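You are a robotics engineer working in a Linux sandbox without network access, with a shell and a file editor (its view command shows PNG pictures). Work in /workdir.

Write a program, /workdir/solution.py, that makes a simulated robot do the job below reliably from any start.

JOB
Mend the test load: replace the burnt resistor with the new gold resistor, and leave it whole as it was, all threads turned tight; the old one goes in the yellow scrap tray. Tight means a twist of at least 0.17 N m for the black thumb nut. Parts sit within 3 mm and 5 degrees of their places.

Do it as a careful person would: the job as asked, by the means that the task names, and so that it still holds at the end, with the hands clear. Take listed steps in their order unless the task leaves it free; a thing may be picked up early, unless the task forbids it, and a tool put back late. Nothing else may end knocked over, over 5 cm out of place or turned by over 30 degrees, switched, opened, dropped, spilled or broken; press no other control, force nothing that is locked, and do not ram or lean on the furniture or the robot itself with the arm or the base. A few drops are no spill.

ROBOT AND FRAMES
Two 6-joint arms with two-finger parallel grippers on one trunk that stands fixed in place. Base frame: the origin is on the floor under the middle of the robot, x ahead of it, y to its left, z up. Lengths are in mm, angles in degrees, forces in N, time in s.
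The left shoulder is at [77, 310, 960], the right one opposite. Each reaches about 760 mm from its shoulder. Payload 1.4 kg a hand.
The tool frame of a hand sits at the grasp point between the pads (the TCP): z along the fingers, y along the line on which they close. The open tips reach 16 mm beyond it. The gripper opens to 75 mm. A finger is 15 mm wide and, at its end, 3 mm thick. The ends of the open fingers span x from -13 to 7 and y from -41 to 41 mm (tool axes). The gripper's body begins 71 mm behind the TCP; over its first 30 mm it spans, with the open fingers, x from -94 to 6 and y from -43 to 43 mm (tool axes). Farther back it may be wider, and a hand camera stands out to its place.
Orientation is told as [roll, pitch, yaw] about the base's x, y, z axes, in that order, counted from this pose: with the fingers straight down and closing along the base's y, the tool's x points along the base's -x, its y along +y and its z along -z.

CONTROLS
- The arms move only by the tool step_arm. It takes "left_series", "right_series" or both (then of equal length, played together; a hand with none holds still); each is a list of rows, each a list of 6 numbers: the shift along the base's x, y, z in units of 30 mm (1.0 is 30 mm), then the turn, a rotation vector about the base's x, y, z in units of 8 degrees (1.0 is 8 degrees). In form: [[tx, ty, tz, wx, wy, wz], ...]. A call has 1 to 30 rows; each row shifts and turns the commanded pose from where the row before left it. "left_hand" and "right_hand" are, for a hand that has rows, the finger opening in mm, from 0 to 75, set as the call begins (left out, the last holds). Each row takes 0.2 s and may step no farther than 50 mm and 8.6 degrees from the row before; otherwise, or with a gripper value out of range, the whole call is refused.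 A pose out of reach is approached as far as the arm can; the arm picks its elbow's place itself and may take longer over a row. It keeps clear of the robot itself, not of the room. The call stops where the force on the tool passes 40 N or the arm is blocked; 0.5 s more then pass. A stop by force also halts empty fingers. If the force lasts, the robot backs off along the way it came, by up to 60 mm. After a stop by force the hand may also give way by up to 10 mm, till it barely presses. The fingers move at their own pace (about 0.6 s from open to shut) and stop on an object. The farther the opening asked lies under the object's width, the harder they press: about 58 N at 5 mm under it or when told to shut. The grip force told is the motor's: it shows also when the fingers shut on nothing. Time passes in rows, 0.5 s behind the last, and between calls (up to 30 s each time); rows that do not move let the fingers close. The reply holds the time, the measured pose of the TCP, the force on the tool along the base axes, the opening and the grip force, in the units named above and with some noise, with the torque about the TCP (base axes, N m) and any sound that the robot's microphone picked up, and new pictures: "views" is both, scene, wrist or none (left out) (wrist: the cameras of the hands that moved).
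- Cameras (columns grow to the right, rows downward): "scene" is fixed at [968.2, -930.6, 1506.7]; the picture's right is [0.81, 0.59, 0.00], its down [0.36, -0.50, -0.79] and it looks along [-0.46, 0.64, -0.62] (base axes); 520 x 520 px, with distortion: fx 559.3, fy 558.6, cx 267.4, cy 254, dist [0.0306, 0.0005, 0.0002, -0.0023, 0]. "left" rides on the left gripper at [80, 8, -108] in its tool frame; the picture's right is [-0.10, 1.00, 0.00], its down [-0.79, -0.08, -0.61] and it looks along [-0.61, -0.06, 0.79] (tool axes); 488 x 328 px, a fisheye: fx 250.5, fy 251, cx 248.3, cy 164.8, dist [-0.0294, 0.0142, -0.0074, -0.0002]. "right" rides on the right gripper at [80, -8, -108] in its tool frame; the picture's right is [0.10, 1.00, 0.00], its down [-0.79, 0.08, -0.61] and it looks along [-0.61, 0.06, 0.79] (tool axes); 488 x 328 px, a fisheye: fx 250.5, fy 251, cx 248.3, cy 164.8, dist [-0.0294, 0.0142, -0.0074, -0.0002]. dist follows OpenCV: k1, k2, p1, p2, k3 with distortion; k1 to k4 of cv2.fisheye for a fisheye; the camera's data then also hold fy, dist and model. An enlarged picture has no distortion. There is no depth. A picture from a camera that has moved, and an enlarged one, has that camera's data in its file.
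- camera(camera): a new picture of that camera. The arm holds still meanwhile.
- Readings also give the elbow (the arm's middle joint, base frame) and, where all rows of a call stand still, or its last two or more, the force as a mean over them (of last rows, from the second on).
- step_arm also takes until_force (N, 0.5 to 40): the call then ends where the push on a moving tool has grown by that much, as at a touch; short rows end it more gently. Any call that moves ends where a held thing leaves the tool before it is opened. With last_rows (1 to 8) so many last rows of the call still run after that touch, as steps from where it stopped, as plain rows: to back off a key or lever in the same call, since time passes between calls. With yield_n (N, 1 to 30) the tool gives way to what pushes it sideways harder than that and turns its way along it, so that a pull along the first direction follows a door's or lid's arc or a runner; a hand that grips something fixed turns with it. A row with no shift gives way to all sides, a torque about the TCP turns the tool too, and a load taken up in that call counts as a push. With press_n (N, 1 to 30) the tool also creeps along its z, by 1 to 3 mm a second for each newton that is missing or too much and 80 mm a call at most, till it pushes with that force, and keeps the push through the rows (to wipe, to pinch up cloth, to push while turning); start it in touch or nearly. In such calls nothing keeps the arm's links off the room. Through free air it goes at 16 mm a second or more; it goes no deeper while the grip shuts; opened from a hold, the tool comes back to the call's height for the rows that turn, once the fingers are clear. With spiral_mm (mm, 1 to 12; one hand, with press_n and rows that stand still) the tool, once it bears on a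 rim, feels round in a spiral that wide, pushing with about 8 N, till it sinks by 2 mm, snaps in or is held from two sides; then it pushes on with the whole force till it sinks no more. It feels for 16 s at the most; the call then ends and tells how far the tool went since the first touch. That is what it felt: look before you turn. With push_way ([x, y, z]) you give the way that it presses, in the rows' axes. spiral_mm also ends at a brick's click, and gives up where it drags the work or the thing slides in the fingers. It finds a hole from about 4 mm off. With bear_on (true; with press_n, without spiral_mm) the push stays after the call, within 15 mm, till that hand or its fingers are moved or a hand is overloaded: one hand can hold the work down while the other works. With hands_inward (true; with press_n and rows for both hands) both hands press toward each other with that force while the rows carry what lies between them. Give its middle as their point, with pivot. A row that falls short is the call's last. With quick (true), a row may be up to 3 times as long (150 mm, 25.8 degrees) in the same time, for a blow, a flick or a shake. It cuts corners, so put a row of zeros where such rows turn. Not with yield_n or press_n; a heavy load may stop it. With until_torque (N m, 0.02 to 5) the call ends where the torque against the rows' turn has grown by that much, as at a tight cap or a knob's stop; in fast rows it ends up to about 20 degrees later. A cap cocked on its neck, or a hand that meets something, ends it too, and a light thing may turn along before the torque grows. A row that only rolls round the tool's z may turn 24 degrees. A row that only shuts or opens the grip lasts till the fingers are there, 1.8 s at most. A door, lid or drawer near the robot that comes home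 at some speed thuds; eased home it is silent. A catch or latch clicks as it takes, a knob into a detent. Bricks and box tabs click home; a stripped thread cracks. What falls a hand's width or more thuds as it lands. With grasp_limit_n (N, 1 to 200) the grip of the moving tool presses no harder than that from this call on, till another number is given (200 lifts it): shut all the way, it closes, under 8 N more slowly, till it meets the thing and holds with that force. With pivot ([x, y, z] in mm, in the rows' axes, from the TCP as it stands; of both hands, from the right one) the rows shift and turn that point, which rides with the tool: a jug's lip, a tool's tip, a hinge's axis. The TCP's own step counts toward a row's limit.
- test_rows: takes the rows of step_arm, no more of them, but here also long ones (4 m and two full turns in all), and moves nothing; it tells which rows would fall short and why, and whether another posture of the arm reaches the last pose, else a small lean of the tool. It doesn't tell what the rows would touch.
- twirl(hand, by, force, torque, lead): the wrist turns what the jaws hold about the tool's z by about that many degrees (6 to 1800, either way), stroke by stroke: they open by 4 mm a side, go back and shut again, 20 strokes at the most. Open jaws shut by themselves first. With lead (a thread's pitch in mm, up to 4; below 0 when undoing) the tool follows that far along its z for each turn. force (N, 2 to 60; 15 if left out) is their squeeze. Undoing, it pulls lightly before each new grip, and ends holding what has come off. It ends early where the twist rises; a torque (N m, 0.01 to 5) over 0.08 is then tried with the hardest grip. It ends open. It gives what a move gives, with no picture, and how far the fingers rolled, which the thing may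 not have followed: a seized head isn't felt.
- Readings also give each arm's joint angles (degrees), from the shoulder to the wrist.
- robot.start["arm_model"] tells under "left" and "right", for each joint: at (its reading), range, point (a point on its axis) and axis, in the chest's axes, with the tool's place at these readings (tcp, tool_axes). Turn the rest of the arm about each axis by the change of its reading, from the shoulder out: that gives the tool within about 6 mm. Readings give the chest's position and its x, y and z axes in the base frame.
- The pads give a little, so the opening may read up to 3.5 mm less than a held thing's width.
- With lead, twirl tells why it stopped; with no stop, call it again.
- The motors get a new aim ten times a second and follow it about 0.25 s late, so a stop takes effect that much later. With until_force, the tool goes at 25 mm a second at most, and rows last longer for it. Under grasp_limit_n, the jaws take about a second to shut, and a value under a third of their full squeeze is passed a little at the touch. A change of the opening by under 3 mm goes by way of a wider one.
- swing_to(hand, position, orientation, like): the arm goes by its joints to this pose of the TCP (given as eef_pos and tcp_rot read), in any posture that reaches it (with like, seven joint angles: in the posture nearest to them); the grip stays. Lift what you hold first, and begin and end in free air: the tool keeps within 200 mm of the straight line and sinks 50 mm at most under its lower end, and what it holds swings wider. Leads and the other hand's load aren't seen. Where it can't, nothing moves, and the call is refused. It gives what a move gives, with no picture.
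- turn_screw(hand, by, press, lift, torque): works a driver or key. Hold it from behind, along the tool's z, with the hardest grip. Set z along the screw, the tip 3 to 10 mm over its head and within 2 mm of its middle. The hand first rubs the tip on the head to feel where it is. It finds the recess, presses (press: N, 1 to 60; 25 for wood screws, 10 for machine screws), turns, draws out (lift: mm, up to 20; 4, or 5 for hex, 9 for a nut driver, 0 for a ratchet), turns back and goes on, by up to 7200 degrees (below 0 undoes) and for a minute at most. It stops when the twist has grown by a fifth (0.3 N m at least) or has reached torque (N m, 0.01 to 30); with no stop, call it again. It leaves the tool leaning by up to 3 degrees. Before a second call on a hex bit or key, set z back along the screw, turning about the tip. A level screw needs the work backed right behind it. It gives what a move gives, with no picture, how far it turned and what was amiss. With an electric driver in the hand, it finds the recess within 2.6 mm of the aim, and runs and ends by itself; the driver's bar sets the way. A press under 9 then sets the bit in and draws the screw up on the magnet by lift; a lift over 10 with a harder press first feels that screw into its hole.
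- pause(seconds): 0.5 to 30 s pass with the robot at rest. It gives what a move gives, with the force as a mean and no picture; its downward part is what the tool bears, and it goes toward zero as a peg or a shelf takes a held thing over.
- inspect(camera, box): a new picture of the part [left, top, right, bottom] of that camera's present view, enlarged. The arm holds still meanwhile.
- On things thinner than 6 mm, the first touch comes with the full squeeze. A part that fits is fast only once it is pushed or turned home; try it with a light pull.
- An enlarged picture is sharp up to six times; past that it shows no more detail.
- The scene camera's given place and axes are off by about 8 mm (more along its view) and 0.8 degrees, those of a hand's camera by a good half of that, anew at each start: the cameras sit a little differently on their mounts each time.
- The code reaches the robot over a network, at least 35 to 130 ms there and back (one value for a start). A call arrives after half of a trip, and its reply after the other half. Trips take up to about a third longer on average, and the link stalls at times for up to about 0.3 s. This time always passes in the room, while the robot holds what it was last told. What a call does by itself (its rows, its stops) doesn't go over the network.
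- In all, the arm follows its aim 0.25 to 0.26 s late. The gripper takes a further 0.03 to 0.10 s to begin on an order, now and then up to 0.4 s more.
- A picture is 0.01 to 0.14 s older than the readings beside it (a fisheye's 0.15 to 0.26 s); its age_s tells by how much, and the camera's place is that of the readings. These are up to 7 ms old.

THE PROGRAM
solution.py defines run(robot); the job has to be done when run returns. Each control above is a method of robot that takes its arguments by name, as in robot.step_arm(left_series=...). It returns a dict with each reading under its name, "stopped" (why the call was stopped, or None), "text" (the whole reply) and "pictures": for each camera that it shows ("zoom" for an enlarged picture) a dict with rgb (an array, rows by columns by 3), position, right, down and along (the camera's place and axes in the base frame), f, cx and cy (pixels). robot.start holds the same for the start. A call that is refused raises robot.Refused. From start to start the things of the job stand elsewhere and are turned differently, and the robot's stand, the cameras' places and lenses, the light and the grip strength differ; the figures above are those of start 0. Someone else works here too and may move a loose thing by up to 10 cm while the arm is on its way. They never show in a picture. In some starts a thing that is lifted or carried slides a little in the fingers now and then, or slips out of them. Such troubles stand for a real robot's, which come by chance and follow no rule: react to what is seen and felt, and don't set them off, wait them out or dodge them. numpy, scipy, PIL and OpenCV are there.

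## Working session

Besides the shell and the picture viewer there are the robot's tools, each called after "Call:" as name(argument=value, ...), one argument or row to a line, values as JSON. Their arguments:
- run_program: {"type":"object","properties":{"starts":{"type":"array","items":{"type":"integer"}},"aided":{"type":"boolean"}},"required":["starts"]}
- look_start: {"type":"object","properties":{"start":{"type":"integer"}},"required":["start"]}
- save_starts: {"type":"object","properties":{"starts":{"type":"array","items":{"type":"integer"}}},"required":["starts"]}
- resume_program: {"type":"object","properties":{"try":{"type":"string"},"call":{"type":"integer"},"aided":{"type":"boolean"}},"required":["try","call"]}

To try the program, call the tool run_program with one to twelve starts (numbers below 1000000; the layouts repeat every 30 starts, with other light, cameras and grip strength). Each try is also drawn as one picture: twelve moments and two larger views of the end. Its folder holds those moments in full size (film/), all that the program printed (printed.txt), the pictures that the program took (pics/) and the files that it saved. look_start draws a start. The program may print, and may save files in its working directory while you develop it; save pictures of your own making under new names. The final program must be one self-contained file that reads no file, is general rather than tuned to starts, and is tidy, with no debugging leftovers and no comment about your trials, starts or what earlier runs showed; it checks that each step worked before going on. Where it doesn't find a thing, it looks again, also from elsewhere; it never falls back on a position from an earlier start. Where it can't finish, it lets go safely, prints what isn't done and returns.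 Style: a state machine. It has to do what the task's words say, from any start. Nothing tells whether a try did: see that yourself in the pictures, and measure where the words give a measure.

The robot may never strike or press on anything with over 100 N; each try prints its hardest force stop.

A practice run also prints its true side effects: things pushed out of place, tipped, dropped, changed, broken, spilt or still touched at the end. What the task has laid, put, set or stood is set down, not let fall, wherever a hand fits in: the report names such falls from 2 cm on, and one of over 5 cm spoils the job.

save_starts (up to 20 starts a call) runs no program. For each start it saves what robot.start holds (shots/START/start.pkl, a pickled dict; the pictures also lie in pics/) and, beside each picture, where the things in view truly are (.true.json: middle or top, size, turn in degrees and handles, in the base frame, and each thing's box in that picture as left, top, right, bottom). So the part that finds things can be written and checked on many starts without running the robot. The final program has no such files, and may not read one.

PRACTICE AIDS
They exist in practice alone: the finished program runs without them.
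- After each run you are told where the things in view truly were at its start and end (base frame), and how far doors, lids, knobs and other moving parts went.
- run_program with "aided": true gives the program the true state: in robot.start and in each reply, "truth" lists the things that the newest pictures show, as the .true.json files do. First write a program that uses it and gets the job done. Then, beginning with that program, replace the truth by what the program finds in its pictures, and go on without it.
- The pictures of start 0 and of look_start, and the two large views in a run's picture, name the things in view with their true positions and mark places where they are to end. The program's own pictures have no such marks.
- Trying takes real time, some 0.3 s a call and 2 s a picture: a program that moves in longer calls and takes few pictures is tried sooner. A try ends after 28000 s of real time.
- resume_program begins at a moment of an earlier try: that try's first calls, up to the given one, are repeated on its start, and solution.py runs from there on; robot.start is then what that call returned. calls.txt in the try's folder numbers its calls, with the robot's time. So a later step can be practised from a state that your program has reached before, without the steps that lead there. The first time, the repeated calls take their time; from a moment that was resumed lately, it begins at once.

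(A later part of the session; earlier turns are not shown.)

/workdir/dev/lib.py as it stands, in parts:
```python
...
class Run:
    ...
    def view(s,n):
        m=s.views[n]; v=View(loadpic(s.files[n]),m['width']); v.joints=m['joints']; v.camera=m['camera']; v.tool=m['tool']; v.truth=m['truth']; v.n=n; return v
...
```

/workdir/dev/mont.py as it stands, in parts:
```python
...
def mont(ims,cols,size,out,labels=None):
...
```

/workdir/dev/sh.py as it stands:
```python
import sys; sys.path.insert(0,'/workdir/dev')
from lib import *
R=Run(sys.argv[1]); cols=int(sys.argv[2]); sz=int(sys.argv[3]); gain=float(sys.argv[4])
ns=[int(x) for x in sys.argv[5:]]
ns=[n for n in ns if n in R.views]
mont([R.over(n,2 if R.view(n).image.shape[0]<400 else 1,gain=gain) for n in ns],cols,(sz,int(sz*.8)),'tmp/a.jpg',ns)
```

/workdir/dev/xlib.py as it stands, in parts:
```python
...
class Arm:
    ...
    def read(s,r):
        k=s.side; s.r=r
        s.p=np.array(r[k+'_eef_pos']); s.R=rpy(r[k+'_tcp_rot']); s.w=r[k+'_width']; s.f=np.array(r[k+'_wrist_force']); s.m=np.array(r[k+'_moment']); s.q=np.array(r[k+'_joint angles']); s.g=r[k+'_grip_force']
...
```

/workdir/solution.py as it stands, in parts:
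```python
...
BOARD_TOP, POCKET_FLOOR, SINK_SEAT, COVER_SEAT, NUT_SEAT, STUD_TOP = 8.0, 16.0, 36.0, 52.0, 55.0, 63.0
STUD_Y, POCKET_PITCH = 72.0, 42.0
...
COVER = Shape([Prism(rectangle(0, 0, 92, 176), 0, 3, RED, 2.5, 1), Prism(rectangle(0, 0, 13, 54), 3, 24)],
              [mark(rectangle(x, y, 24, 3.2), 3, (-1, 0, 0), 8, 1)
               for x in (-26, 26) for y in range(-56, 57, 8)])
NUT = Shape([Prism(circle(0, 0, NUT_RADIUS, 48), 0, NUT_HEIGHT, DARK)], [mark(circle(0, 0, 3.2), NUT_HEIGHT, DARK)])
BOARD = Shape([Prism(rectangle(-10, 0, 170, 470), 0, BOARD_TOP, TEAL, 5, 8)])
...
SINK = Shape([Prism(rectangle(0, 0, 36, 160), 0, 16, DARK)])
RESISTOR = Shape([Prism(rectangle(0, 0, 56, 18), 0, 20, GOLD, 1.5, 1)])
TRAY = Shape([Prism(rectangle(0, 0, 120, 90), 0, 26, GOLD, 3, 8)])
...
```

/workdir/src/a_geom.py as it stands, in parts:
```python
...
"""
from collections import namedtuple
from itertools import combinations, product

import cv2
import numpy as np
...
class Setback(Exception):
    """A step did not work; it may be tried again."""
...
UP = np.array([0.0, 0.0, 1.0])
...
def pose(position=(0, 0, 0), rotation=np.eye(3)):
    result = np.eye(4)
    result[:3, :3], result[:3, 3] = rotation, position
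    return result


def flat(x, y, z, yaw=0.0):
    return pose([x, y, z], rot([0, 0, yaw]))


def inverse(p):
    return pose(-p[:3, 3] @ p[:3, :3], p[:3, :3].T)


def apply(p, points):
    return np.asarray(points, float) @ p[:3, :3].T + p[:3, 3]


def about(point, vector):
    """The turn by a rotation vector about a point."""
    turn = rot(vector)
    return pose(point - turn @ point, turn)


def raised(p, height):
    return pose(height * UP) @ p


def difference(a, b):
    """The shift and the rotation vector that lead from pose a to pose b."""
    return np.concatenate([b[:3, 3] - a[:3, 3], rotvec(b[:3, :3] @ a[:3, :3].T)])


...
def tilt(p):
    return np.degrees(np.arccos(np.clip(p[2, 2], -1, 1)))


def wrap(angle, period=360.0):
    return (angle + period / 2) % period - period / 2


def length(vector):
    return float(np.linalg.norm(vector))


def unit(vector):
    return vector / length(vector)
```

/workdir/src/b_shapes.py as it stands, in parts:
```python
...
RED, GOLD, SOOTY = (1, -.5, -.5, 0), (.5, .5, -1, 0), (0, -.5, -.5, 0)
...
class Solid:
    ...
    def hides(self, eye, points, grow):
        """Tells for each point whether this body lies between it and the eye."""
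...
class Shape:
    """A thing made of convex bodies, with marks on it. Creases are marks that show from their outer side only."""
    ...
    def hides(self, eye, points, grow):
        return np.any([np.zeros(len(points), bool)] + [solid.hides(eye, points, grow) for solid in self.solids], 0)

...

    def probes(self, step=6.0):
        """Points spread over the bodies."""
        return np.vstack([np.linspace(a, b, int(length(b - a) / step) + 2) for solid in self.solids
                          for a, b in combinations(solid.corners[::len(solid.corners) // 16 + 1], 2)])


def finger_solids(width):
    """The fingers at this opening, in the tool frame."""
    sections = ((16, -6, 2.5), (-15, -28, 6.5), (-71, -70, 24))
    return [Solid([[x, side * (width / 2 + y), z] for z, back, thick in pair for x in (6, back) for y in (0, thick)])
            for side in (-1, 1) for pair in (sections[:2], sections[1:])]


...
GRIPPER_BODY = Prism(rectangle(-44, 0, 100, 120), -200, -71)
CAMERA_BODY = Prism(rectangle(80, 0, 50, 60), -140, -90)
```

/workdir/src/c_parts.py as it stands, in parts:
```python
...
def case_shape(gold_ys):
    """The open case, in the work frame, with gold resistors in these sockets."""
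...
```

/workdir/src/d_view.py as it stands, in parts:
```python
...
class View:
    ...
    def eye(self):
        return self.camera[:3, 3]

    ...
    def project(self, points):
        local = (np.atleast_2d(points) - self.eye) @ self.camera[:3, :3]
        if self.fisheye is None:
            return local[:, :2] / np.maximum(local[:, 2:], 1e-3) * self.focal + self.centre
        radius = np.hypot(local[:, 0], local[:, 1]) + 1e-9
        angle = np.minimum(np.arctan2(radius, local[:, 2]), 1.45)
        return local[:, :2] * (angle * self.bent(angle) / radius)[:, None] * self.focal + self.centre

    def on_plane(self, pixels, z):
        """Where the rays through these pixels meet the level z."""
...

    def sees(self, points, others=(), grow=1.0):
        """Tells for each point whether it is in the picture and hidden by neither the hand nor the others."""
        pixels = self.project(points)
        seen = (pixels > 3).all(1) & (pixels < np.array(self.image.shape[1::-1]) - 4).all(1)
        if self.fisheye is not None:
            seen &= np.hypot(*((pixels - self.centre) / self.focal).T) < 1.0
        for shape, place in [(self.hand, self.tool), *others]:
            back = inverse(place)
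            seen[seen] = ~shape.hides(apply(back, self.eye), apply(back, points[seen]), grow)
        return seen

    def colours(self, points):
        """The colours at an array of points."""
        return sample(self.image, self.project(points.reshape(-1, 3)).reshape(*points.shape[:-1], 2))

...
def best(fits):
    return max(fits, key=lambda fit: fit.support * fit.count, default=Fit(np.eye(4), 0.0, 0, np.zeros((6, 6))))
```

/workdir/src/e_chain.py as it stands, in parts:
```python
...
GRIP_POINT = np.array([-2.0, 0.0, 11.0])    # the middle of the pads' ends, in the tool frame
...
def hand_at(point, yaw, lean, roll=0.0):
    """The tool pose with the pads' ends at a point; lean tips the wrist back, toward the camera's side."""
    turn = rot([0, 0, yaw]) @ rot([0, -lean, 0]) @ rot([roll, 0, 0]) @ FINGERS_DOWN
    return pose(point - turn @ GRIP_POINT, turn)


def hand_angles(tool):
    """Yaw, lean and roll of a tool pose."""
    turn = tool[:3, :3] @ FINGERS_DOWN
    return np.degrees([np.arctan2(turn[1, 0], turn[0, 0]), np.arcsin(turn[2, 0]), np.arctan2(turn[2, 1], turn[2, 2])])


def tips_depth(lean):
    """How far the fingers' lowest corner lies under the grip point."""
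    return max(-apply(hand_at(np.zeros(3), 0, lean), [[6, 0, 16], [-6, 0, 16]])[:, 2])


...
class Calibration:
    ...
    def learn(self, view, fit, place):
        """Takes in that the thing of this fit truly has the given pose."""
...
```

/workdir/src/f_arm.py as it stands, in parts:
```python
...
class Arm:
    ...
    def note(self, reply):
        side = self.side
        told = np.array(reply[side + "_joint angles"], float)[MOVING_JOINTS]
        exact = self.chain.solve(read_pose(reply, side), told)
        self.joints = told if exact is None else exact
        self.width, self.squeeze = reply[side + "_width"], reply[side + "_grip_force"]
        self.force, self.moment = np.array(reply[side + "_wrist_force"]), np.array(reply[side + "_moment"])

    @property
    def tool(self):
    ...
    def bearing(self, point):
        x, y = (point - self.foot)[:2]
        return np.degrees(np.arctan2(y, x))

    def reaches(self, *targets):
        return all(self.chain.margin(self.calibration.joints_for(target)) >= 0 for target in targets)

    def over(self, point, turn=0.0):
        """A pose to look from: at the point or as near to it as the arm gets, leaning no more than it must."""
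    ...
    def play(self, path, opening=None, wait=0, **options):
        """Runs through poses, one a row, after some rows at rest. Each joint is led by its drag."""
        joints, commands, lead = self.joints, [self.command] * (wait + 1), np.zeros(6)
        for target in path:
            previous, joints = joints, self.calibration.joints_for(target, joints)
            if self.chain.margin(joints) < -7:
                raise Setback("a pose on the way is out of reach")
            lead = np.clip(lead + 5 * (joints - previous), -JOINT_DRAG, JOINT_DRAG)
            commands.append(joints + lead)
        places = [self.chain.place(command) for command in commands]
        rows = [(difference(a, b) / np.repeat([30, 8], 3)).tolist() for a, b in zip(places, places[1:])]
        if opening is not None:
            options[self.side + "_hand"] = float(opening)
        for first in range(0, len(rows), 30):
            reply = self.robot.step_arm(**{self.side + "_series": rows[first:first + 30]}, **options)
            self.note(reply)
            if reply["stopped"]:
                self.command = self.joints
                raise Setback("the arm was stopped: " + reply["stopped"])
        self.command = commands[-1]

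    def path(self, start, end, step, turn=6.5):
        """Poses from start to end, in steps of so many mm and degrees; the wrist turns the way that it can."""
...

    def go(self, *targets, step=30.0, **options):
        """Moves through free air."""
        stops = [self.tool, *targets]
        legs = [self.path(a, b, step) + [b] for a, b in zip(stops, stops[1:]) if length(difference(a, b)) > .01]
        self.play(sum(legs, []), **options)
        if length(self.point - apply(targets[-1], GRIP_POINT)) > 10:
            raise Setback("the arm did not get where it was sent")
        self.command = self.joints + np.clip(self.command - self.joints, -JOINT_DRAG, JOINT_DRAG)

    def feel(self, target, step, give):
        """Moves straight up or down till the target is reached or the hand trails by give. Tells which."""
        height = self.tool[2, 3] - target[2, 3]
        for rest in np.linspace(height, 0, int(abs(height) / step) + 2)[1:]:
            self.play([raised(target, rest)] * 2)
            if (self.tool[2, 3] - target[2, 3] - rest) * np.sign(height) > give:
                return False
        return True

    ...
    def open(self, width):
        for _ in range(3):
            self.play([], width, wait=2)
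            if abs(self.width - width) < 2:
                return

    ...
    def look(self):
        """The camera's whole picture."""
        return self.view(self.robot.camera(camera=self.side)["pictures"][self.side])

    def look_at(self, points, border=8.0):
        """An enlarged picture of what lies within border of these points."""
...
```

```bash
cd /workdir && python dev/sh.py 011_start4 4 480 1.3 4 6 26 27 162 165 171 172 187 199 204 208 215 241 251 257 && echo ok
```

```text
ok
```

View /workdir/tmp/a.jpg

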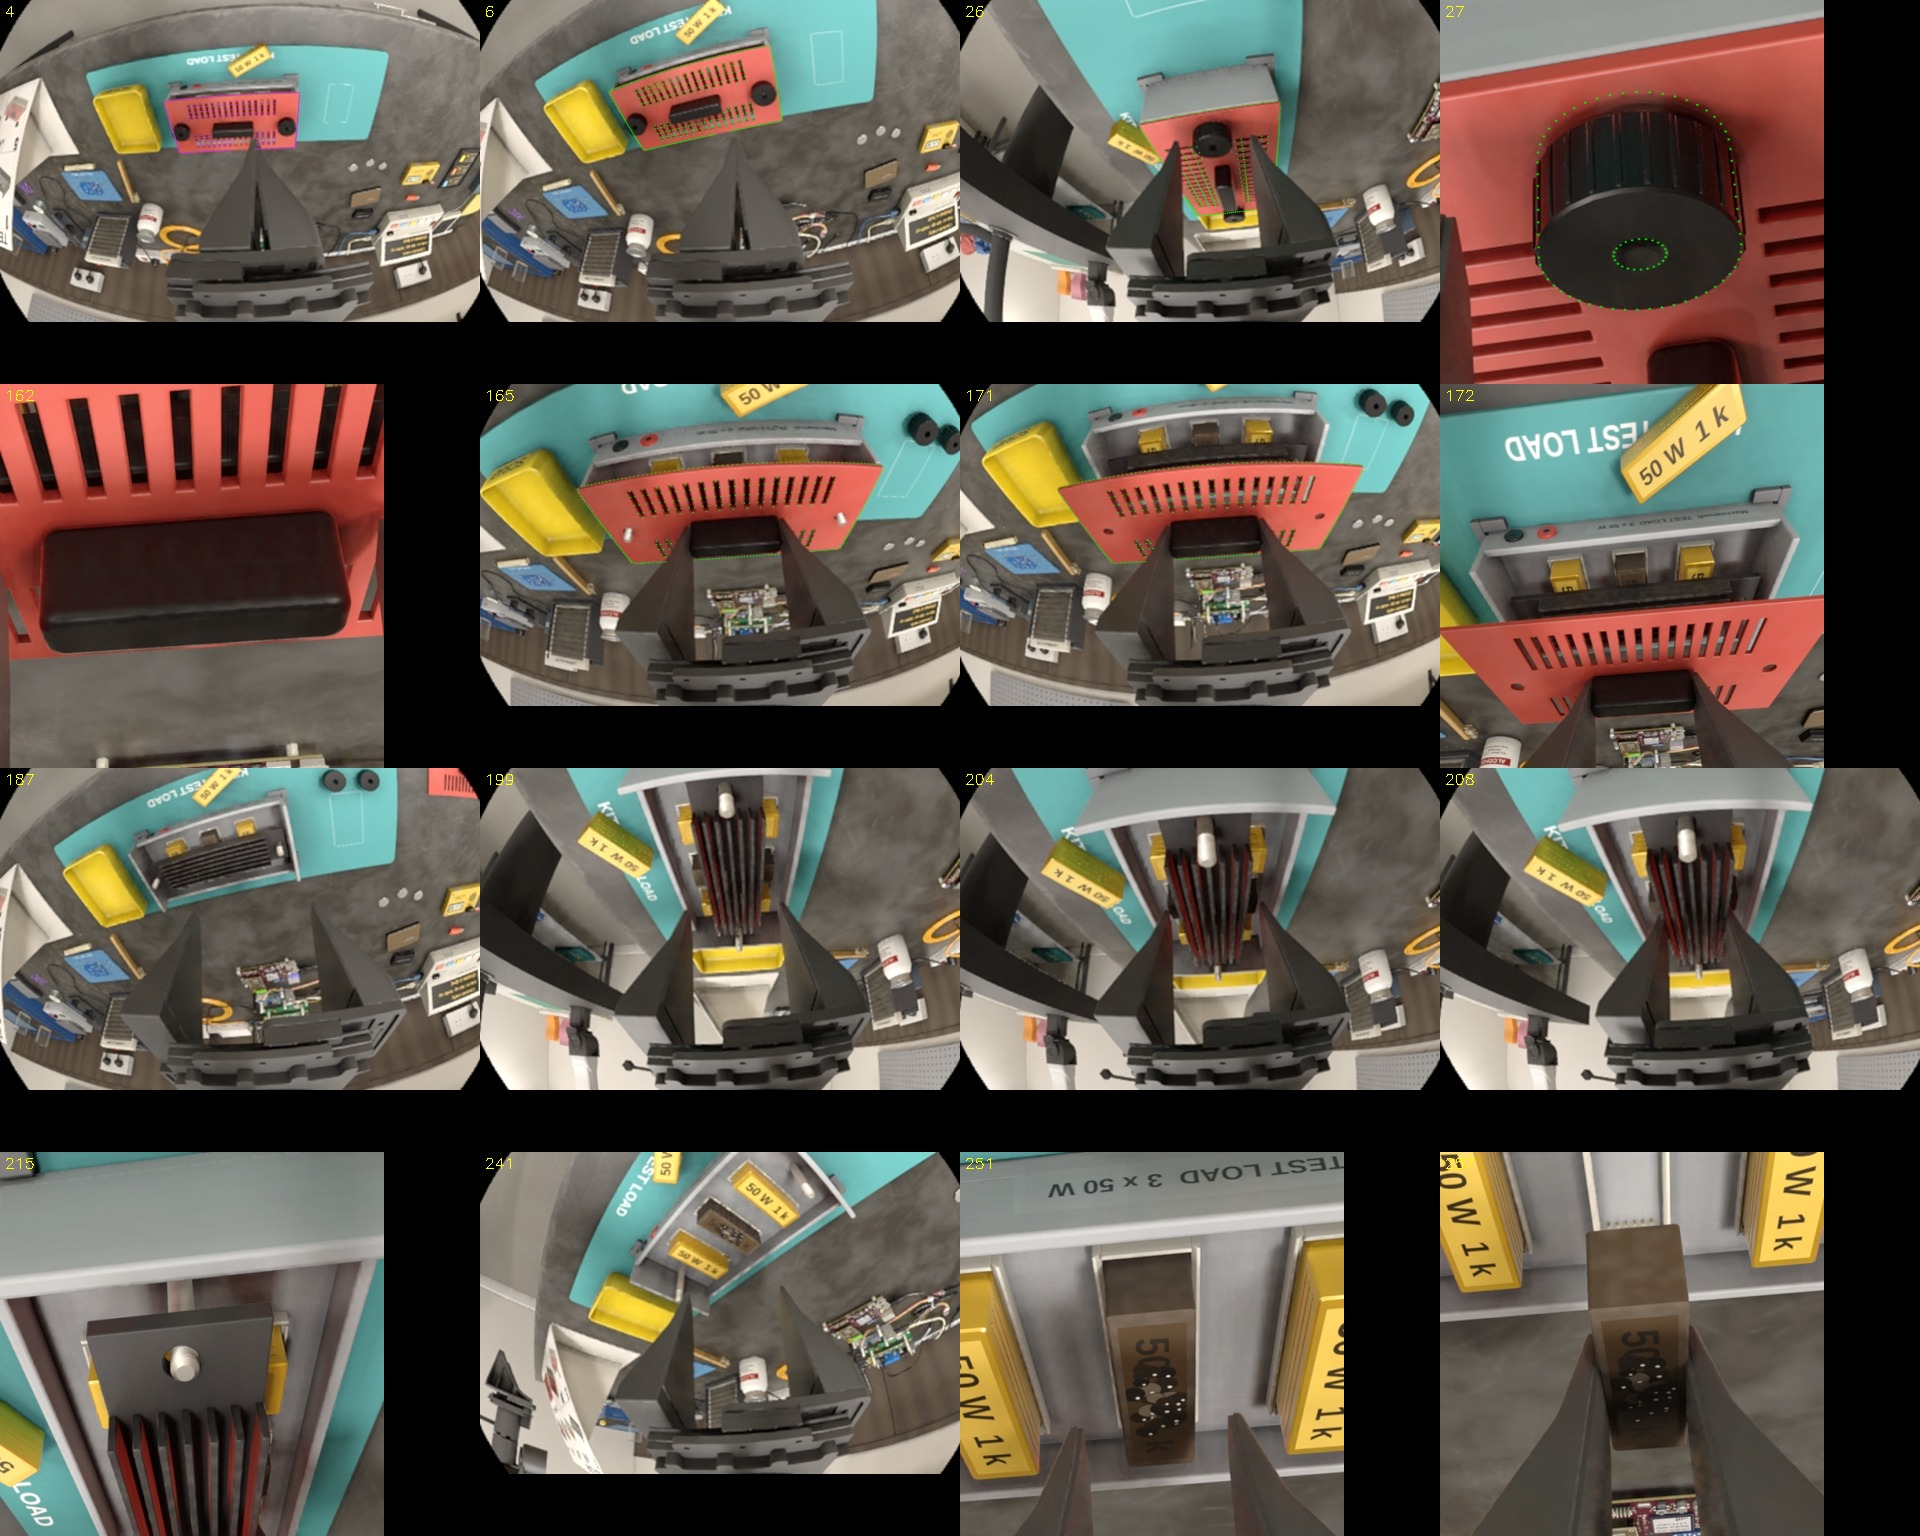

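```bash
cd /workdir && python - <<'E'
import sys; sys.path.insert(0,'dev')
from lib import *
R=Run('011_start4'); k,kw,r=R.D['calls'][254]; print({a:b for a,b in r.items() if a not in('truth',)})
print(R.D['calls'][252][2].get('truth'))
st=pickle.load(open('shots/4/start.pkl','rb')); print(st['arm_model']['left']['range']); print(st.keys())
E
cat dev/mont.py; ls runs/011_start4; head -5 runs/011_start4/calls.txt; tail -30 runs/011_start4/printed.txt
```

```text
{'stopped': None, 'text': "clock: 377.6\nleft_eef_pos: [507.2, 150.6, 895.3]\nleft_tcp_rot: [1.7, -21.1, -0.6]\nleft_wrist_force: [-2.0, 0.7, -3.0]\nleft_moment: [0.06, -0.08, -0.01]\nleft_width: 17.4\nleft_grip_force: 21.5\nleft_joint angles: [19.8, 37.5, 0.0, 74.0, 49.1, 98.4, 18.1]\nleft_elbow: [227.6, 239.4, 1169.4]\nright_eef_pos: [307.3, -301.0, 884.4]\nright_tcp_rot: [-0.3, 0.0, 0.2]\nright_wrist_force: [-0.4, 0.1, 0.2]\nright_moment: [0.01, 0.03, 0.02]\nright_width: 75.2\nright_grip_force: 0.1\nright_joint angles: [0.0, 8.3, 0.0, 117.9, 53.8, 90.3, -0.2]\nright_elbow: [119.1, -298.0, 1219.1]\nleft joints allow a turn about the tool's z of: [140.0, -100.0]\nchest position: [-0.2, 0.0, 960.1]\nchest axes: [[1.0, 0.0, 0.0], [0.0, 1.0, 0.0], [0.0, 0.0, 1.0]]\nhead pan, tilt: [6.0, 55.4]\nheard: pop", 'clock': 377.6, 'left_eef_pos': [507.2, 150.6, 895.3], 'left_tcp_rot': [1.7, -21.1, -0.6], 'left_wrist_force': [-2.0, 0.7, -3.0], 'left_moment': [0.06, -0.08, -0.01], 'left_width': 17.4, 'left_grip_force': 21.5, 'left_joint angles': [19.8, 37.5, 0.0, 74.0, 49.1, 98.4, 18.1], 'left_elbow': [227.6, 239.4, 1169.4], 'right_eef_pos': [307.3, -301.0, 884.4], 'right_tcp_rot': [-0.3, 0.0, 0.2], 'right_wrist_force': [-0.4, 0.1, 0.2], 'right_moment': [0.01, 0.03, 0.02], 'right_width': 75.2, 'right_grip_force': 0.1, 'right_joint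 angles': [0.0, 8.3, 0.0, 117.9, 53.8, 90.3, -0.2], 'right_elbow': [119.1, -298.0, 1219.1], "left joints allow a turn about the tool's z of": [140.0, -100.0], 'chest position': [-0.2, 0.0, 960.1], 'chest axes': [[1.0, 0.0, 0.0], [0.0, 1.0, 0.0], [0.0, 0.0, 1.0]], 'head pan, tilt': [6.0, 55.4], 'heard': 'pop'}
[{'name': 'black heat sink', 'centre': [514.0, 444.0, 813.0], 'size': [160.0, 36.0, 16.0], 'yaw': -90.0, 'tilt': 3, 'foot_top_z': [800.0, 825.0]}, {'name': 'red vented cover', 'centre': [439.0, 529.0, 812.0], 'size': [176.0, 92.0, 24.0], 'yaw': -91.0, 'tilt': 0, 'foot_top_z': [800.0, 824.0]}, {'name': 'gold resistor', 'centre': [510.0, 192.0, 826.0], 'size': [18.0, 56.0, 20.0], 'yaw': -90.0, 'tilt': 0, 'foot_top_z': [816.0, 836.0]}, {'name': 'gold resistor', 'centre': [430.0, 177.0, 818.0], 'size': [18.0, 56.0, 20.0], 'yaw': 30.0, 'tilt': 0, 'foot_top_z': [808.0, 828.0]}, {'name': 'gold resistor', 'centre': [511.0, 108.0, 826.0], 'size': [18.0, 56.0, 20.0], 'yaw': -90.0, 'tilt': 0, 'foot_top_z': [816.0, 836.0]}, {'name': 'black thumb nut', 'centre': [455.0, 298.0, 815.0], 'size': [25.0, 25.0, 15.0], 'yaw': 14.0, 'tilt': 0, 'foot_top_z': [808.0, 823.0]}, {'name': 'black thumb nut', 'centre': [458.0, 340.0, 815.0], 'size': [25.0, 25.0, 15.0], 'yaw': -45.0, 'tilt': 0, 'foot_top_z': [808.0, 823.0]}, {'name': 'burnt resistor', 'centre': [510.0, 150.0, 826.0], 'size': [18.0, 56.0, 20.0], 'yaw': -90.0, 'tilt': 0, 'foot_top_z': [816.0, 836.0]}, {'name': 'scrap tray', 'top': [510.0, -25.0, 812.0], 'size': [84.0, 114.0], 'yaw': -90.0}, {'name': 'test load case', 'centre': [510.0, 150.0, 835.0], 'size': [176.0, 92.0, 55.0], 'yaw': -90.0, 'tilt': 0, 'foot_top_z': [808.0, 863.0]}, {'name': 'teal kit board', 'centre': [500.0, 150.0, 806.0], 'size': [470.0, 170.0, 13.0], 'yaw': -90.0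, 'tilt': 0, 'foot_top_z': [800.0, 813.0]}, {'name': 'yellow scrap tray', 'centre': [510.0, -25.0, 821.0], 'size': [90.0, 120.0, 26.0], 'yaw': -90.0, 'tilt': 0, 'foot_top_z': [808.0, 834.0]}, {'name': 'test load leaflet', 'centre': [488.0, -409.0, 933.0], 'size': [420.0, 193.0, 265.0], 'yaw': -91.0, 'tilt': 0, 'foot_top_z': [800.0, 1065.0]}, {'name': 'coin cell marked C', 'centre': [665.0, 378.0, 802.0], 'size': [20.0, 20.0, 3.0], 'yaw': 30.0, 'tilt': 0, 'foot_top_z': [800.0, 803.0]}, {'name': 'dark red radio development board', 'centre': [798.0, 155.0, 808.0], 'size': [61.0, 116.0, 16.0], 'yaw': 2.0, 'tilt': 0, 'foot_top_z': [800.0, 815.0]}, {'name': 'coin cell marked B', 'centre': [653.0, 414.0, 802.0], 'size': [20.0, 20.0, 3.0], 'yaw': 30.0, 'tilt': 0, 'foot_top_z': [800.0, 803.0]}]
[[-148.0, 173.0], [-88.0, 118.0], [0.0, 0.0], [2.0, 175.0], [-88.0, 88.0], [2.0, 178.0], [-118.0, 118.0]]
dict_keys(['stopped', 'text', 'clock', 'left_eef_pos', 'left_tcp_rot', 'left_wrist_force', 'left_moment', 'left_width', 'left_grip_force', 'left_joint angles', 'left_elbow', 'right_eef_pos', 'right_tcp_rot', 'right_wrist_force', 'right_moment', 'right_width', 'right_grip_force', 'right_joint angles', 'right_elbow', 'chest position', 'chest axes', 'head pan, tilt', 'pictures', 'arm_model'])
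import cv2,numpy as np,sys
def mont(ims,cols,size,out,labels=None):
    o=[]
    for i,im in enumerate(ims):
        if isinstance(im,str):
            lab=im.split('/')[-1][:-4]; im=cv2.imread(im)
        else: lab=labels[i] if labels else ''
        h,w=im.shape[:2]; s=min(size[0]/w,size[1]/h)
        im=cv2.resize(im,(int(w*s),int(h*s)),interpolation=cv2.INTER_CUBIC if s>1 else cv2.INTER_AREA)
        c=np.zeros((size[1],size[0],3),np.uint8); c[:im.shape[0],:im.shape[1]]=im
        cv2.putText(c,str(lab),(4,16),0,0.5,(0,255,255),1); o.append(c)
    while len(o)%cols: o.append(o[0]*0)
    cv2.imwrite(out,np.vstack([np.hstack(o[i:i+cols]) for i in range(0,len(o),cols)]),[cv2.IMWRITE_JPEG_QUALITY,92])
if __name__=='__main__':
    mont(sys.argv[4:],int(sys.argv[1]),(int(sys.argv[2]),int(sys.argv[3])),'/workdir/tmp/a.jpg')
calls.txt
dbg.pkl
film
film.png
log.txt
pics
printed.txt
solution.py
1 1.0 s step_arm
2 1.1 s camera
3 2.4 s step_arm
4 2.5 s camera
5 3.8 s step_arm
```

```bash
cd /workdir
cat > dev/an19.py <<'E'
import sys; sys.path.insert(0,'/workdir/dev')
from lib import *
GRID = np.stack(np.meshgrid(np.arange(-150, 151, 2.0), np.arange(-300, 551, 2.0), indexing="ij"), -1)
ims=[]
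for run,n in [('011_start4',6),('011_start14',6),('011_start28',6),('011_start4',187),('011_start14',187)]:
    R=Run(run); n=min(R.views,key=lambda k:abs(k-n)); v=R.view(n)
    for level in (8,):
        P=np.dstack([GRID,np.full(GRID.shape[:2],level)])
        c=v.colours(P); seen=v.sees(P.reshape(-1,3)).reshape(P.shape[:2])
        im=np.clip(c[...,2::-1],0,255).astype(np.uint8); im[~seen]//=4
        ims.append(im); print(run,n,v.eye,[c[int((x+150)/2),int((y+300)/2),:3].round() for x,y in [(-70,100),(-60,200),(0,300),(-60,350),(0,-175),(-120,0)]])
mont(ims,2,(860,310),'tmp/a.jpg',list(range(len(ims))))
E
python dev/an19.py
```

```text
011_start4 6 [-128.43   62.09  280.12] [array([103., 191., 187.], dtype=float32), array([110., 205., 199.], dtype=float32), array([94., 89., 80.], dtype=float32), array([121., 113., 105.], dtype=float32), array([255., 211.,  42.], dtype=float32), array([109., 105.,  98.], dtype=float32)]
011_start14 6 [-39.06 165.13 224.64] [array([ 66., 132., 128.], dtype=float32), array([ 61., 125., 120.], dtype=float32), array([ 49., 110., 106.], dtype=float32), array([43., 97., 92.], dtype=float32), array([158., 139.,  55.], dtype=float32), array([117., 106.,  75.], dtype=float32)]
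011_start28 6 [-42.29 165.48 223.78] [array([ 94., 180., 180.], dtype=float32), array([ 87., 166., 166.], dtype=float32), array([ 74., 151., 152.], dtype=float32), array([ 56., 119., 119.], dtype=float32), array([40., 37., 32.], dtype=float32), array([112., 108., 104.], dtype=float32)]
011_start4 187 [-122.26   66.62  279.11] [array([ 99., 187., 181.], dtype=float32), array([ 58., 101.,  97.], dtype=float32), array([91., 86., 77.], dtype=float32), array([211.,  87.,  74.], dtype=float32), array([252., 208.,  47.], dtype=float32), array([100.,  95.,  89.], dtype=float32)]
011_start14 187 [-120.29    7.83  190.53] [array([ 78., 158., 151.], dtype=float32), array([ 79., 158., 153.], dtype=float32), array([ 71., 146., 141.], dtype=float32), array([ 79., 159., 155.], dtype=float32), array([229., 197.,  34.], dtype=float32), array([73., 73., 67.], dtype=float32)]
```

View /workdir/tmp/a.jpg

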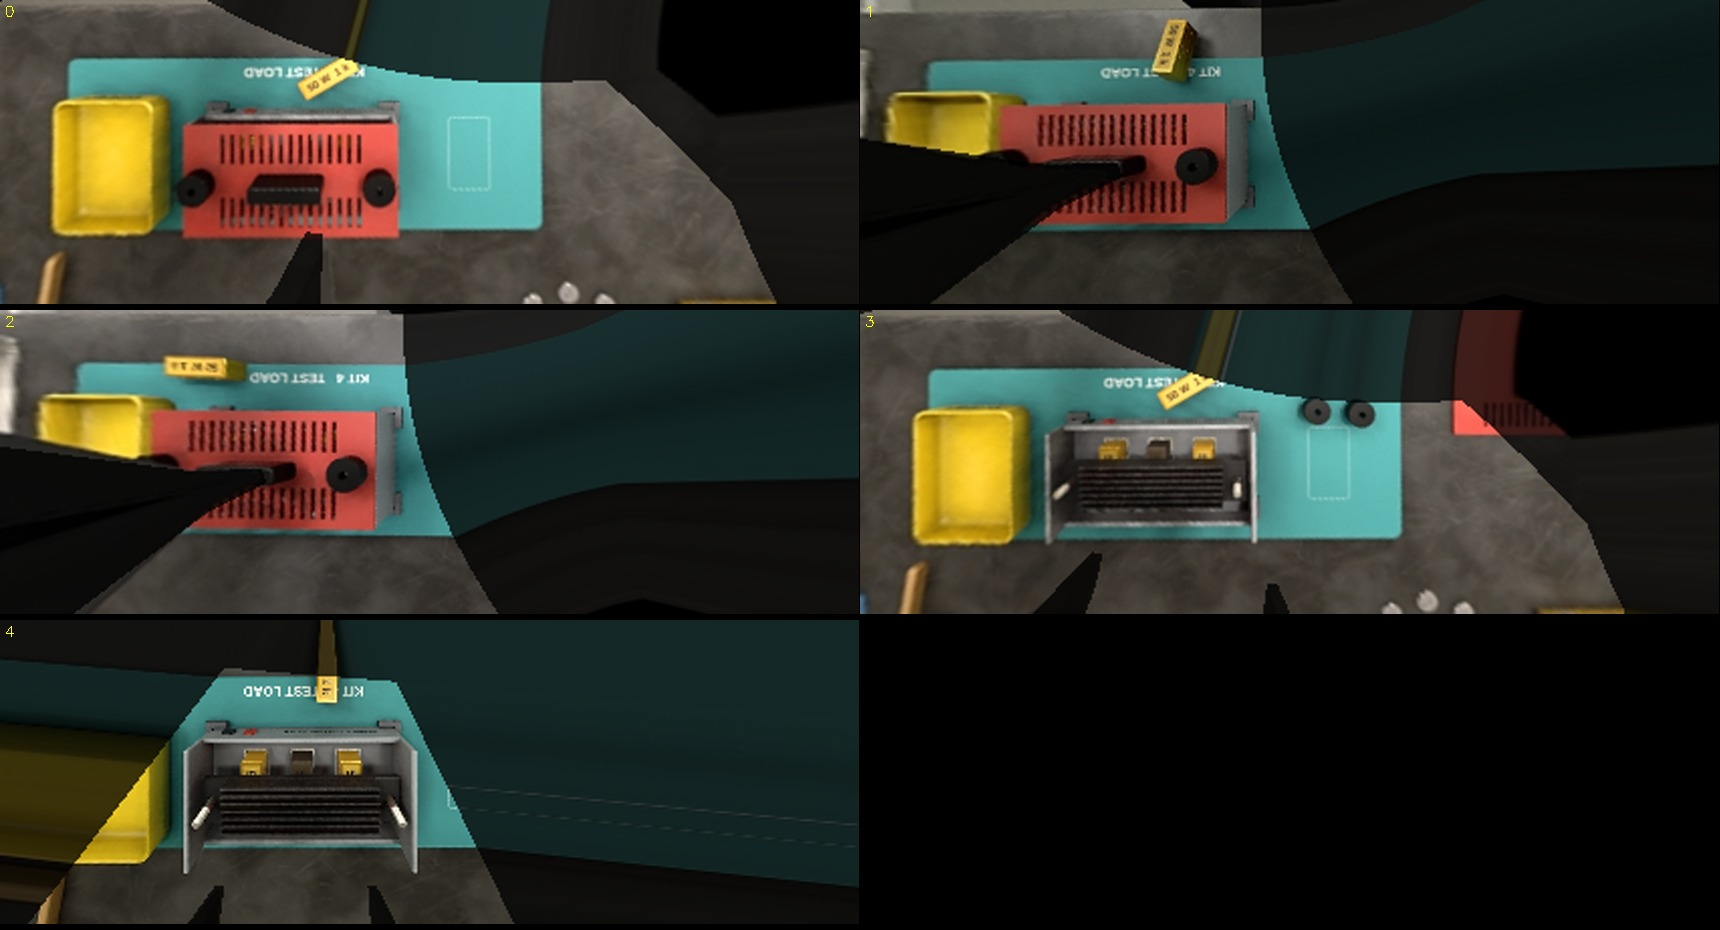

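```bash
cd /workdir && python - <<'E'
import re
p='src/d_view.py'; s=open(p).read()
old=s[s.index("        for shape, place in [(self.hand, self.tool), *others]:"):s.index("    def colours(self, points):")]
new='''        toward = self.eye - points
        clear = points + 3 * toward / np.linalg.norm(toward, axis=1)[:, None]
        for shape, place, ends in [(self.hand, self.tool, points)] + [(*other, clear) for other in others]:
            back = inverse(place)
            seen[seen] = ~shape.hides(apply(back, self.eye), apply(back, ends[seen]), 1.0)
        return seen

'''
s=s.replace(old,new).replace("def sees(self, points, others=(), grow=1.0):","def sees(self, points, others=()):")
open(p,'w').write(s)

p='src/f_arm.py'; s=open(p).read()
s=s.replace('''        self.force, self.moment = np.array(reply[side + "_wrist_force"]), np.array(reply[side + "_moment"])
''','''        self.force, self.moment = np.array(reply[side + "_wrist_force"]), np.array(reply[side + "_moment"])
        self.heard = reply.get("heard") or ""
''')
s=s.replace('''        self.command = commands[-1]
''','''        self.command = commands[-1]
        return joints
''')
old=s[s.index("    def go(self"):s.index("    def feel(self")]
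new='''    def go(self, *targets, step=30.0, **options):
        """Moves through free air. What the joints fall short by, under a load, is made up for from then on."""
        stops = [self.tool, *targets]
        legs = [self.path(a, b, step) + [b] for a, b in zip(stops, stops[1:]) if length(difference(a, b)) > .01]
        wanted = self.play(sum(legs, []), **options)
        if length(self.point - apply(targets[-1], GRIP_POINT)) > 12:
            raise Setback("the arm did not get where it was sent")
        self.command = self.command - .7 * (wanted - self.joints)

'''
s=s.replace(old,new)
open(p,'w').write(s)

p='src/e_chain.py'; s=open(p).read()
s=s.replace('''def tips_depth(lean):
    """How far the fingers' lowest corner lies under the grip point."""
    return max(-apply(hand_at(np.zeros(3), 0, lean), [[6, 0, 16], [-6, 0, 16]])[:, 2])
''','''def hand_above(tips, yaw, lean):
    """The tool pose over the origin that has the fingers' lowest corner at the height tips."""
    tool = hand_at(np.zeros(3), yaw, lean)
    return raised(tool, tips - apply(tool, [[6, 0, 16], [-6, 0, 16]])[:, 2].min())
''')
open(p,'w').write(s)
E
cat > src/g_bench.py <<'E'
# ------------------------------------------------------------------ the things on the bench

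def is_red(r, g, b):
    return (r > 1.7 * g) & (r > 1.7 * b) & (r > 50)


def is_gold(r, g, b):
    return (r > 1.7 * b) & (g > 1.45 * b) & (g > .55 * r) & (r > 50)


def is_teal(r, g, b):
    return (g > 1.3 * r) & (b > 1.3 * r)


def is_dark(r, g, b):
    brightest = np.maximum(r, np.maximum(g, b))
    return brightest < .6 * cv2.medianBlur(np.clip(brightest, 0, 255).astype(np.uint8), 41)


def patches(mask):
    """The rows and columns of each connected patch of a mask, the largest first."""
    count, labels = cv2.connectedComponents(mask.astype(np.uint8))
    return [np.argwhere(labels == 1 + index) for index in np.argsort(-np.bincount(labels.ravel())[1:])[:30]]


def outline_of(points, shape):
    """Middle and size of the least rectangle round level points, and the heading that lays a shape along it."""
    middle, size, angle = cv2.minAreaRect(points[:, :2].astype(np.float32))
    extent = np.ptp(shape.corners, axis=0)
    return np.array(middle), np.sort(size), wrap(angle + 90 * ((size[0] > size[1]) != (extent[0] > extent[1])), 180)


def misfit(shape, a, b):
    """How far, at most, a shape's corners lie apart in two poses: sideways and in height."""
    shifts = apply(a, shape.corners) - apply(b, shape.corners)
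    return np.hypot(*shifts[:, :2].T).max(), np.abs(shifts[:, 2]).max()


def rolled(place, angle, yaw=0.0):
    """A resistor's pose after a roll about its long axis and a turn about its own upright."""
    return place @ about(10 * UP, [angle, 0, 0]) @ flat(0, 0, 0, yaw)


def label_of(view, place):
    """The print on a resistor's label, with a mean of zero and a norm of one."""
    grid = np.stack(np.meshgrid(np.arange(-22, 22.1, .5), np.arange(-5, 5.1, .5), [20.5]), -1)[:, :, 0]
    ink = cv2.GaussianBlur(view.colours(apply(place, grid))[..., :2].sum(2), (0, 0), 1.6)
    return unit(ink - ink.mean() + 1e-6)


Grip = namedtuple("Grip", "yaw width opening tips")    # tips: their height over the part's underside
Way = namedtuple("Way", "cost grip hold")              # hold: the part's pose in the tool frame
Goal = namedtuple("Goal", "cost pose")


class Part:
    """A loose thing. entry: how far it rises from its seat before it is free. support: what a fit of it must have."""

    def __init__(self, name, shape, colour, support, grips=(), seat=None, entry=0.0):
        self.name, self.shape, self.colour, self.support, self.grips = name, shape, colour, support, grips
        self.seat, self.entry, self.seated = seat, entry, seat is not None
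        self.place, self.hold = seat, None


MAP_STEP = 2.0
MAP = np.stack(np.meshgrid(np.arange(-200, 201, MAP_STEP), np.arange(-360, 521, MAP_STEP), indexing="ij"), -1)
LOOKOUTS = ((-30, 150), (-30, -100), (-90, 20), (0, 300), (70, 60), (50, -200), (-90, 250), (-90, -200))
LEVELS = (BOARD_TOP, 0.0, SOCKET_FLOOR, SINK_SEAT, NUT_SEAT)
LEANS = (22, 15, 29, 8, 38, -10, -32)


class Bench:
    """Knows where the things are, looks for them and plans the hand's way among them."""

    def __init__(self, arm):
        self.arm, self.case, self.label = arm, case_shape(()), None
        across = [Grip(yaw, 18, 32, 8.5) for yaw in (0, 180)]
        along = [Grip(yaw, 56, 72, 4) for yaw in (-90, 90)]
        self.nuts = [Part(f"{name} thumb nut", NUT, is_dark, .4, [Grip(yaw, 24, 44, 3.5) for yaw in range(0, 360, 30)],
                          flat(0, side * STUD_Y, NUT_SEAT), STUD_TOP - NUT_SEAT)
                     for name, side in (("left", 1), ("right", -1))]
        self.cover = Part("cover", COVER, is_red, .6, [Grip(yaw, 56, 72, 7.5) for yaw in (0, 180)],
                          flat(0, 0, COVER_SEAT), STUD_TOP - COVER_SEAT)
        self.sink = Part("heat sink", SINK, is_dark, .25, [Grip(yaw, 36, 54, 3.5) for yaw in (-90, 90)],
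                         flat(0, 0, SINK_SEAT), STUD_TOP - SINK_SEAT)
        self.burnt = Part("burnt resistor", BURNT, is_dark, .3, across + along, None, SOCKET_RIM - SOCKET_FLOOR)
        self.spare = Part("new resistor", RESISTOR, is_gold, .45, across + along, None, SOCKET_RIM - SOCKET_FLOOR)
        self.tray = Part("scrap tray", TRAY_OUTLINE, is_gold, .5)
        self.parts = [*self.nuts, self.cover, self.sink, self.burnt, self.spare, self.tray]

    def where(self, part):
        return part.place if part.hold is None else self.arm.tool @ part.hold

    def others(self, part=None):
        """The shapes and poses of the case and of all known things but this one."""
        return [(self.case, np.eye(4))] + [(TRAY if other is self.tray else other.shape, self.where(other))
                                           for other in self.parts if other is not part and other.place is not None]

    # ---- seeing

    def sight_case(self, search=4.0):
        """Corrects the calibration by a look at the cover, or at the case while that is open."""
        if self.cover.seated:
            shape, place, others = COVER, self.cover.seat, self.others(self.cover)
        else:
            shape, place, others = self.case, np.eye(4), self.others()[1:]
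        for reach in (search, search + 12):
            view = self.arm.look_at(apply(place, shape.corners), reach + 4)
            fit = view.fit(shape, place, [6, 6, 6, 2, 2, 2], others, reach, reach / 4, 1.5 + reach / 8)
            if fit.support > .6 and fit.count > 70:
                self.arm.calibration.learn(view, fit, place)
                return view
        raise Setback("the case does not show where it should be")

    def fitted(self, part, view, guess, search, slant):
        """A part's fit to a picture. slant: by how many degrees it may lean otherwise than guessed."""
        spread, others = [search, search, 2 + slant / 2, slant, slant, max(search, slant)], self.others(part)
        if part is not self.spare or part.hold is not None or part.seated:
            return view.fit(part.shape, guess, spread, others, search, 0 if part.shape is NUT else search)
        block = view.fit(BLOCK, guess, spread, others, search, search, 2.5)
        if self.label is None or block.support < .3:
            return block
        place = max((rolled(block.pose, *turn) for turn in product((0, 90, -90, 180), (0, 180))),
                    key=lambda place: self.likeness(view, place))
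        return view.fit(RESISTOR, place, [2, 2, 2, 3, 3, 3], others)

    def likeness(self, view, place):
        """How well the new resistor's label agrees with a pose. A face that can't be seen may bear it."""
        if unit(view.eye - apply(place, 20 * UP)) @ place[:3, 2] < .25:
            return .4 + .05 * place[2, 2]
        return max((label_of(view, place @ pose([x, y, 0])) * self.label).sum()
                   for x, y in product((-1.5, 0, 1.5), (-1, 0, 1)))

    def see(self, part, search=5.0):
        """Measures a part's pose near the one that it is thought to have."""
        guess = self.where(part)
        level = part.hold is None and tilt(resting(part)) < .1
        for reach, slant in ((search, .7 if level else 3), (search + 10, 12)):
            view = self.arm.look_at(apply(guess, part.shape.corners), reach + 6)
            fit = self.fitted(part, view, guess, reach, slant)
            if fit.support > part.support and fit.count > 20:
                return self.take(part, view, fit)
        raise Setback(f"the {part.name} does not show where it should be")

    def take(self, part, view, fit):
        """Notes a part's fitted pose. One that lies nearly level is taken to lie level."""
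        part.place = fit.pose
        if part.hold is not None:
            part.hold = inverse(view.tool) @ fit.pose
        elif tilt(resting(part)) < (5 if part.shape in (NUT, RESISTOR, BURNT) else 2):
            upright = resting(part)[:3, 2]
            middle = apply(fit.pose, part.shape.corners.mean(0))
            part.place = about(middle, np.degrees(np.cross(upright, UP))) @ fit.pose

    def look_down_on(self, point, height=160.0, turn=0.0):
        point = np.r_[point[:2], height]
        self.travel(self.arm.over(point + 55 * unit((self.arm.foot - point) * [1, 1, 0]), turn))

    def ground(self, view, level, others=()):
        """The bench as seen from straight above: red, green and blue at a level, and where that level shows."""
        points = np.dstack([MAP, np.full(MAP.shape[:2], level)])
        return view.colours(points).transpose(2, 0, 1)[:3], view.sees(points.reshape(-1, 3), others).reshape(MAP.shape[:2])

    def guesses(self, part, view):
        """For each patch of the part's colour and about its size, the poses that the part may have."""
        size = np.sort(np.ptp(part.shape.corners, axis=0)[:2])
        half = part.shape.corners[:, 2].max() / 2
        known = [(TRAY_OUTLINE if shape is TRAY and part is not self.burnt else shape, place)
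                 for shape, place in self.others(part) if shape is not self.case or part is self.tray]
        colours, seen = self.ground(view, BOARD_TOP + half, [(shape, place) for shape, place in known
                                                             if shape is not COVER or part.shape is not NUT])
        found = []
        for patch in patches(cv2.morphologyEx((part.colour(*colours) & seen).astype(np.uint8), cv2.MORPH_CLOSE, None)):
            middle, extent, yaw = outline_of(MAP[tuple(patch.T)], part.shape)
            if (extent > .6 * size).all() and (extent < 1.25 * size + 25).all():
                pixel = view.project(np.r_[middle, BOARD_TOP + half])
                spots = [view.on_plane(pixel, level + half)[0] - half * UP for level in LEVELS]
                places = [flat(*spot, yaw) for spot in spots if spot[2] < 10 or (np.abs(spot[:2]) < [55, 95]).all()]
                found.append((np.abs(np.log(extent / (size + 4))).sum(), places))
        return [places for _, places in sorted(found, key=lambda item: item[0])[:4]]

    def find(self, part):
        """Looks for a part where it was last seen, and then all over the bench."""
        last = part.place
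        part.place, part.seated = None, False
        lookouts = sorted(LOOKOUTS, key=lambda spot: 0 if last is None else length(last[:2, 3] - spot))
        for spot in lookouts if last is None else [last[:2, 3], *lookouts]:
            self.look_down_on(spot)
            for places in self.guesses(part, self.arm.look()):
                view = self.arm.look_at(np.vstack([apply(place, part.shape.corners) for place in places]), 20)
                fit = best(self.fitted(part, view, place, 10, 12) for place in places)
                if fit.support > part.support and fit.count > 20:
                    return self.take(part, view, fit)
        raise Setback(f"the {part.name} is not to be found")

    def locate(self, part):
        """Makes sure where a part lies that is not in its seat."""
        if part.place is not None:
            self.look_down_on(part.place[:2, 3], 110)
            with suppress(Setback):
                return self.see(part, 8)
        self.find(part)

    def read_sockets(self):
        """Tells the burnt resistor from the sound ones by the ends that show beside the heat sink."""
        view = self.sight_case(8)
        end = np.stack(np.meshgrid(np.linspace(-26, -21, 4), np.linspace(-5, 5, 5), [SINK_SEAT]), -1)[:, :, 0]
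        golds = [np.mean(view.colours(end + [0, y, 0]) @ GOLD) for y in SOCKET_YS]
        sound = [y for y, gold in zip(SOCKET_YS, golds) if gold > .5 * max(golds)]
        if len(sound) != len(SOCKET_YS) - 1:
            raise Setback("the burnt resistor is not to be told from the others")
        self.case = case_shape(sound)
        self.burnt.seat = self.burnt.place = self.spare.seat = flat(0, SOCKET_YS[np.argmin(golds)], SOCKET_FLOOR)
        self.burnt.seated = True

    def read_label(self):
        """Notes how the labels of the sound resistors read."""
        view = self.sight_case(8)
        self.label = unit(sum(label_of(view, flat(0, y, SOCKET_FLOOR)) for y in SOCKET_YS if y != self.spare.seat[1, 3]))

    # ---- planning

    def free_ground(self, view):
        """For the board's top and for the table, where it shows bare."""
        free = {}
        on_board = (np.abs(MAP - [-10, 0]) <= [85, 235]).all(2)
        for level in (BOARD_TOP, 0.0):
            colours, seen = self.ground(view, level)
            shades = np.log(np.stack([cv2.GaussianBlur(colour, (0, 0), 1) for colour in np.maximum(colours, 0)]) + 20)
            if level:
                bare = cv2.morphologyEx(is_teal(*colours).astype(np.uint8), cv2.MORPH_CLOSE, np.ones((5, 5))) > 0
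            else:
                bare = np.max([np.hypot(*np.gradient(shade)) for shade in shades], 0) < .07
                bare &= np.ptp(shades, axis=0) < .25
            free[level] = bare & seen & (on_board == bool(level)) & (np.abs(MAP[..., 0] + 10) < 105)
        return free

    def parking(self, part, attitudes, lookout):
        """Free places near the case where a part can lie in one of these attitudes."""
        self.look_down_on(lookout, 190)
        free, goals = self.free_ground(self.arm.look()), []
        taken = np.zeros(MAP.shape[:2], np.uint8)
        for shape, place in [(BRACKETS, np.eye(4)), *self.others(part)]:
            cv2.fillConvexPoly(taken, footprint(apply(place, shape.corners) - [*MAP[0, 0], 0]), 1)
        room = cv2.distanceTransform(1 - taken, cv2.DIST_L2, 5) * MAP_STEP
        for (cost, attitude), (level, bare) in product(attitudes, free.items()):
            corners = apply(attitude, part.shape.corners)
            kernel = cv2.fillConvexPoly(np.zeros((111, 111), np.uint8), footprint(corners + 55 * MAP_STEP), 1)
            fits = cv2.erode(cv2.erode((bare & (room > 6)).astype(np.uint8), np.ones((5, 5) if level else (15, 15))), kernel)
            spots, gaps = MAP[fits > 0], cv2.erode(room, kernel)[fits > 0]
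            costs = cost + np.hypot(*spots.T) / 20 + np.maximum(25 - gaps, 0) / 2 + (0 if level else 8)
            for _ in range(5):
                if len(spots):
                    spot = spots[np.argmin(costs)]
                    goals.append(Goal(costs.min(), pose([*spot, level - corners[:, 2].min()]) @ attitude))
                    apart = np.hypot(*(spots - spot).T) > 25
                    spots, costs = spots[apart], costs[apart]
        return goals

    def clearance(self, tool, width, part=None, carried=None):
        """The least gap between the hand, with what it carries, and all things but one part."""
        points = apply(tool, hand_probes(round(width)))
        if carried is not None:
            points = np.vstack([points, apply(tool @ carried.hold, carried.shape.probes())])
        points = points[points[:, 2] < max(100, points[:, 2].min() + 1)]
        things = [(BOARD, np.eye(4)), (BRACKETS, np.eye(4)), *self.others(part)]
        return min(points[:, 2].min(), *(shape.gaps(apply(inverse(place), points)).min() for shape, place in things))

    def allows(self, tool, grip, part):
        return self.arm.reaches(tool, raised(tool, 45)) and self.clearance(tool, grip.opening, part) > 2

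    def strain(self, tool):
        yaw, lean, _ = hand_angles(tool)
        return abs(wrap(yaw - self.arm.bearing(tool[:3, 3]))) / 20 + abs(lean - LEANS[0]) / 4

    def ways_to_hold(self, part):
        """The holds that the hand can take on a part where it lies."""
        tools = [(grip, resting(part) @ hand_above(grip.tips, grip.yaw, lean)) for grip, lean in product(part.grips, LEANS)]
        return [Way(self.strain(tool), grip, inverse(tool) @ part.place)
                for grip, tool in tools if self.allows(tool, grip, part)]

    def choose(self, part, ways, goals):
        """The easiest hold and goal that go together, or None."""
        pairs = [(way, goal, goal.pose @ inverse(way.hold)) for way, goal in product(ways, goals)]
        pairs.sort(key=lambda pair: pair[0].cost + pair[1].cost + self.strain(pair[2]))
        return next(((way, goal.pose) for way, goal, tool in pairs[:600] if self.allows(tool, way.grip, part)), None)

    def travel(self, target, opening=None):
        """Moves to a pose, as low over the things in between as is safe."""
        arm = self.arm
        carried = next((part for part in self.parts if part.hold is not None), None)
        heights = [apply(tool, GRIP_POINT)[2] for tool in (arm.tool, target)]
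        for level in np.arange(min(heights), 130, 12).tolist() + [130]:
            corners = [raised(tool, max(level - height, 0)) for tool, height in zip((arm.tool, target), heights)]
            if all(self.clearance(tool, max(arm.width, opening or 0), carried, carried) > 12
                   for tool in arm.path(*corners, 15, 15)):
                break
        arm.go(*corners, target, opening=opening)


def resting(part):
    """A part's pose; for a resistor, rolled so that the face that it lies on counts as its underside."""
    angles = (0, 90, -90, 180) if part.shape in (RESISTOR, BURNT) else (0,)
    return min((rolled(part.place, angle) for angle in angles), key=tilt)


def footprint(points):
    """The outline of points, in cells of the map."""
    return cv2.convexHull(np.round(points[:, 1::-1] / MAP_STEP).astype(np.int32))


@cache
def hand_probes(width):
    return np.vstack([Shape(finger_solids(width)).probes(4), Shape([GRIPPER_BODY, CAMERA_BODY]).probes(12)])


E
python - <<'E'
p='/workdir/src/a_geom.py'; s=open(p).read()
s=s.replace("from collections import namedtuple\n","from collections import namedtuple\nfrom contextlib import suppress\nfrom functools import cache\n")
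open(p,'w').write(s)
p='/workdir/src/b_shapes.py'; s=open(p).read()
s=s.replace("    def probes(self, step=6.0):","    @cache\n    def probes(self, step=6.0):")
open(p,'w').write(s)
E
python --version
```

```text
Python 3.13.15
```

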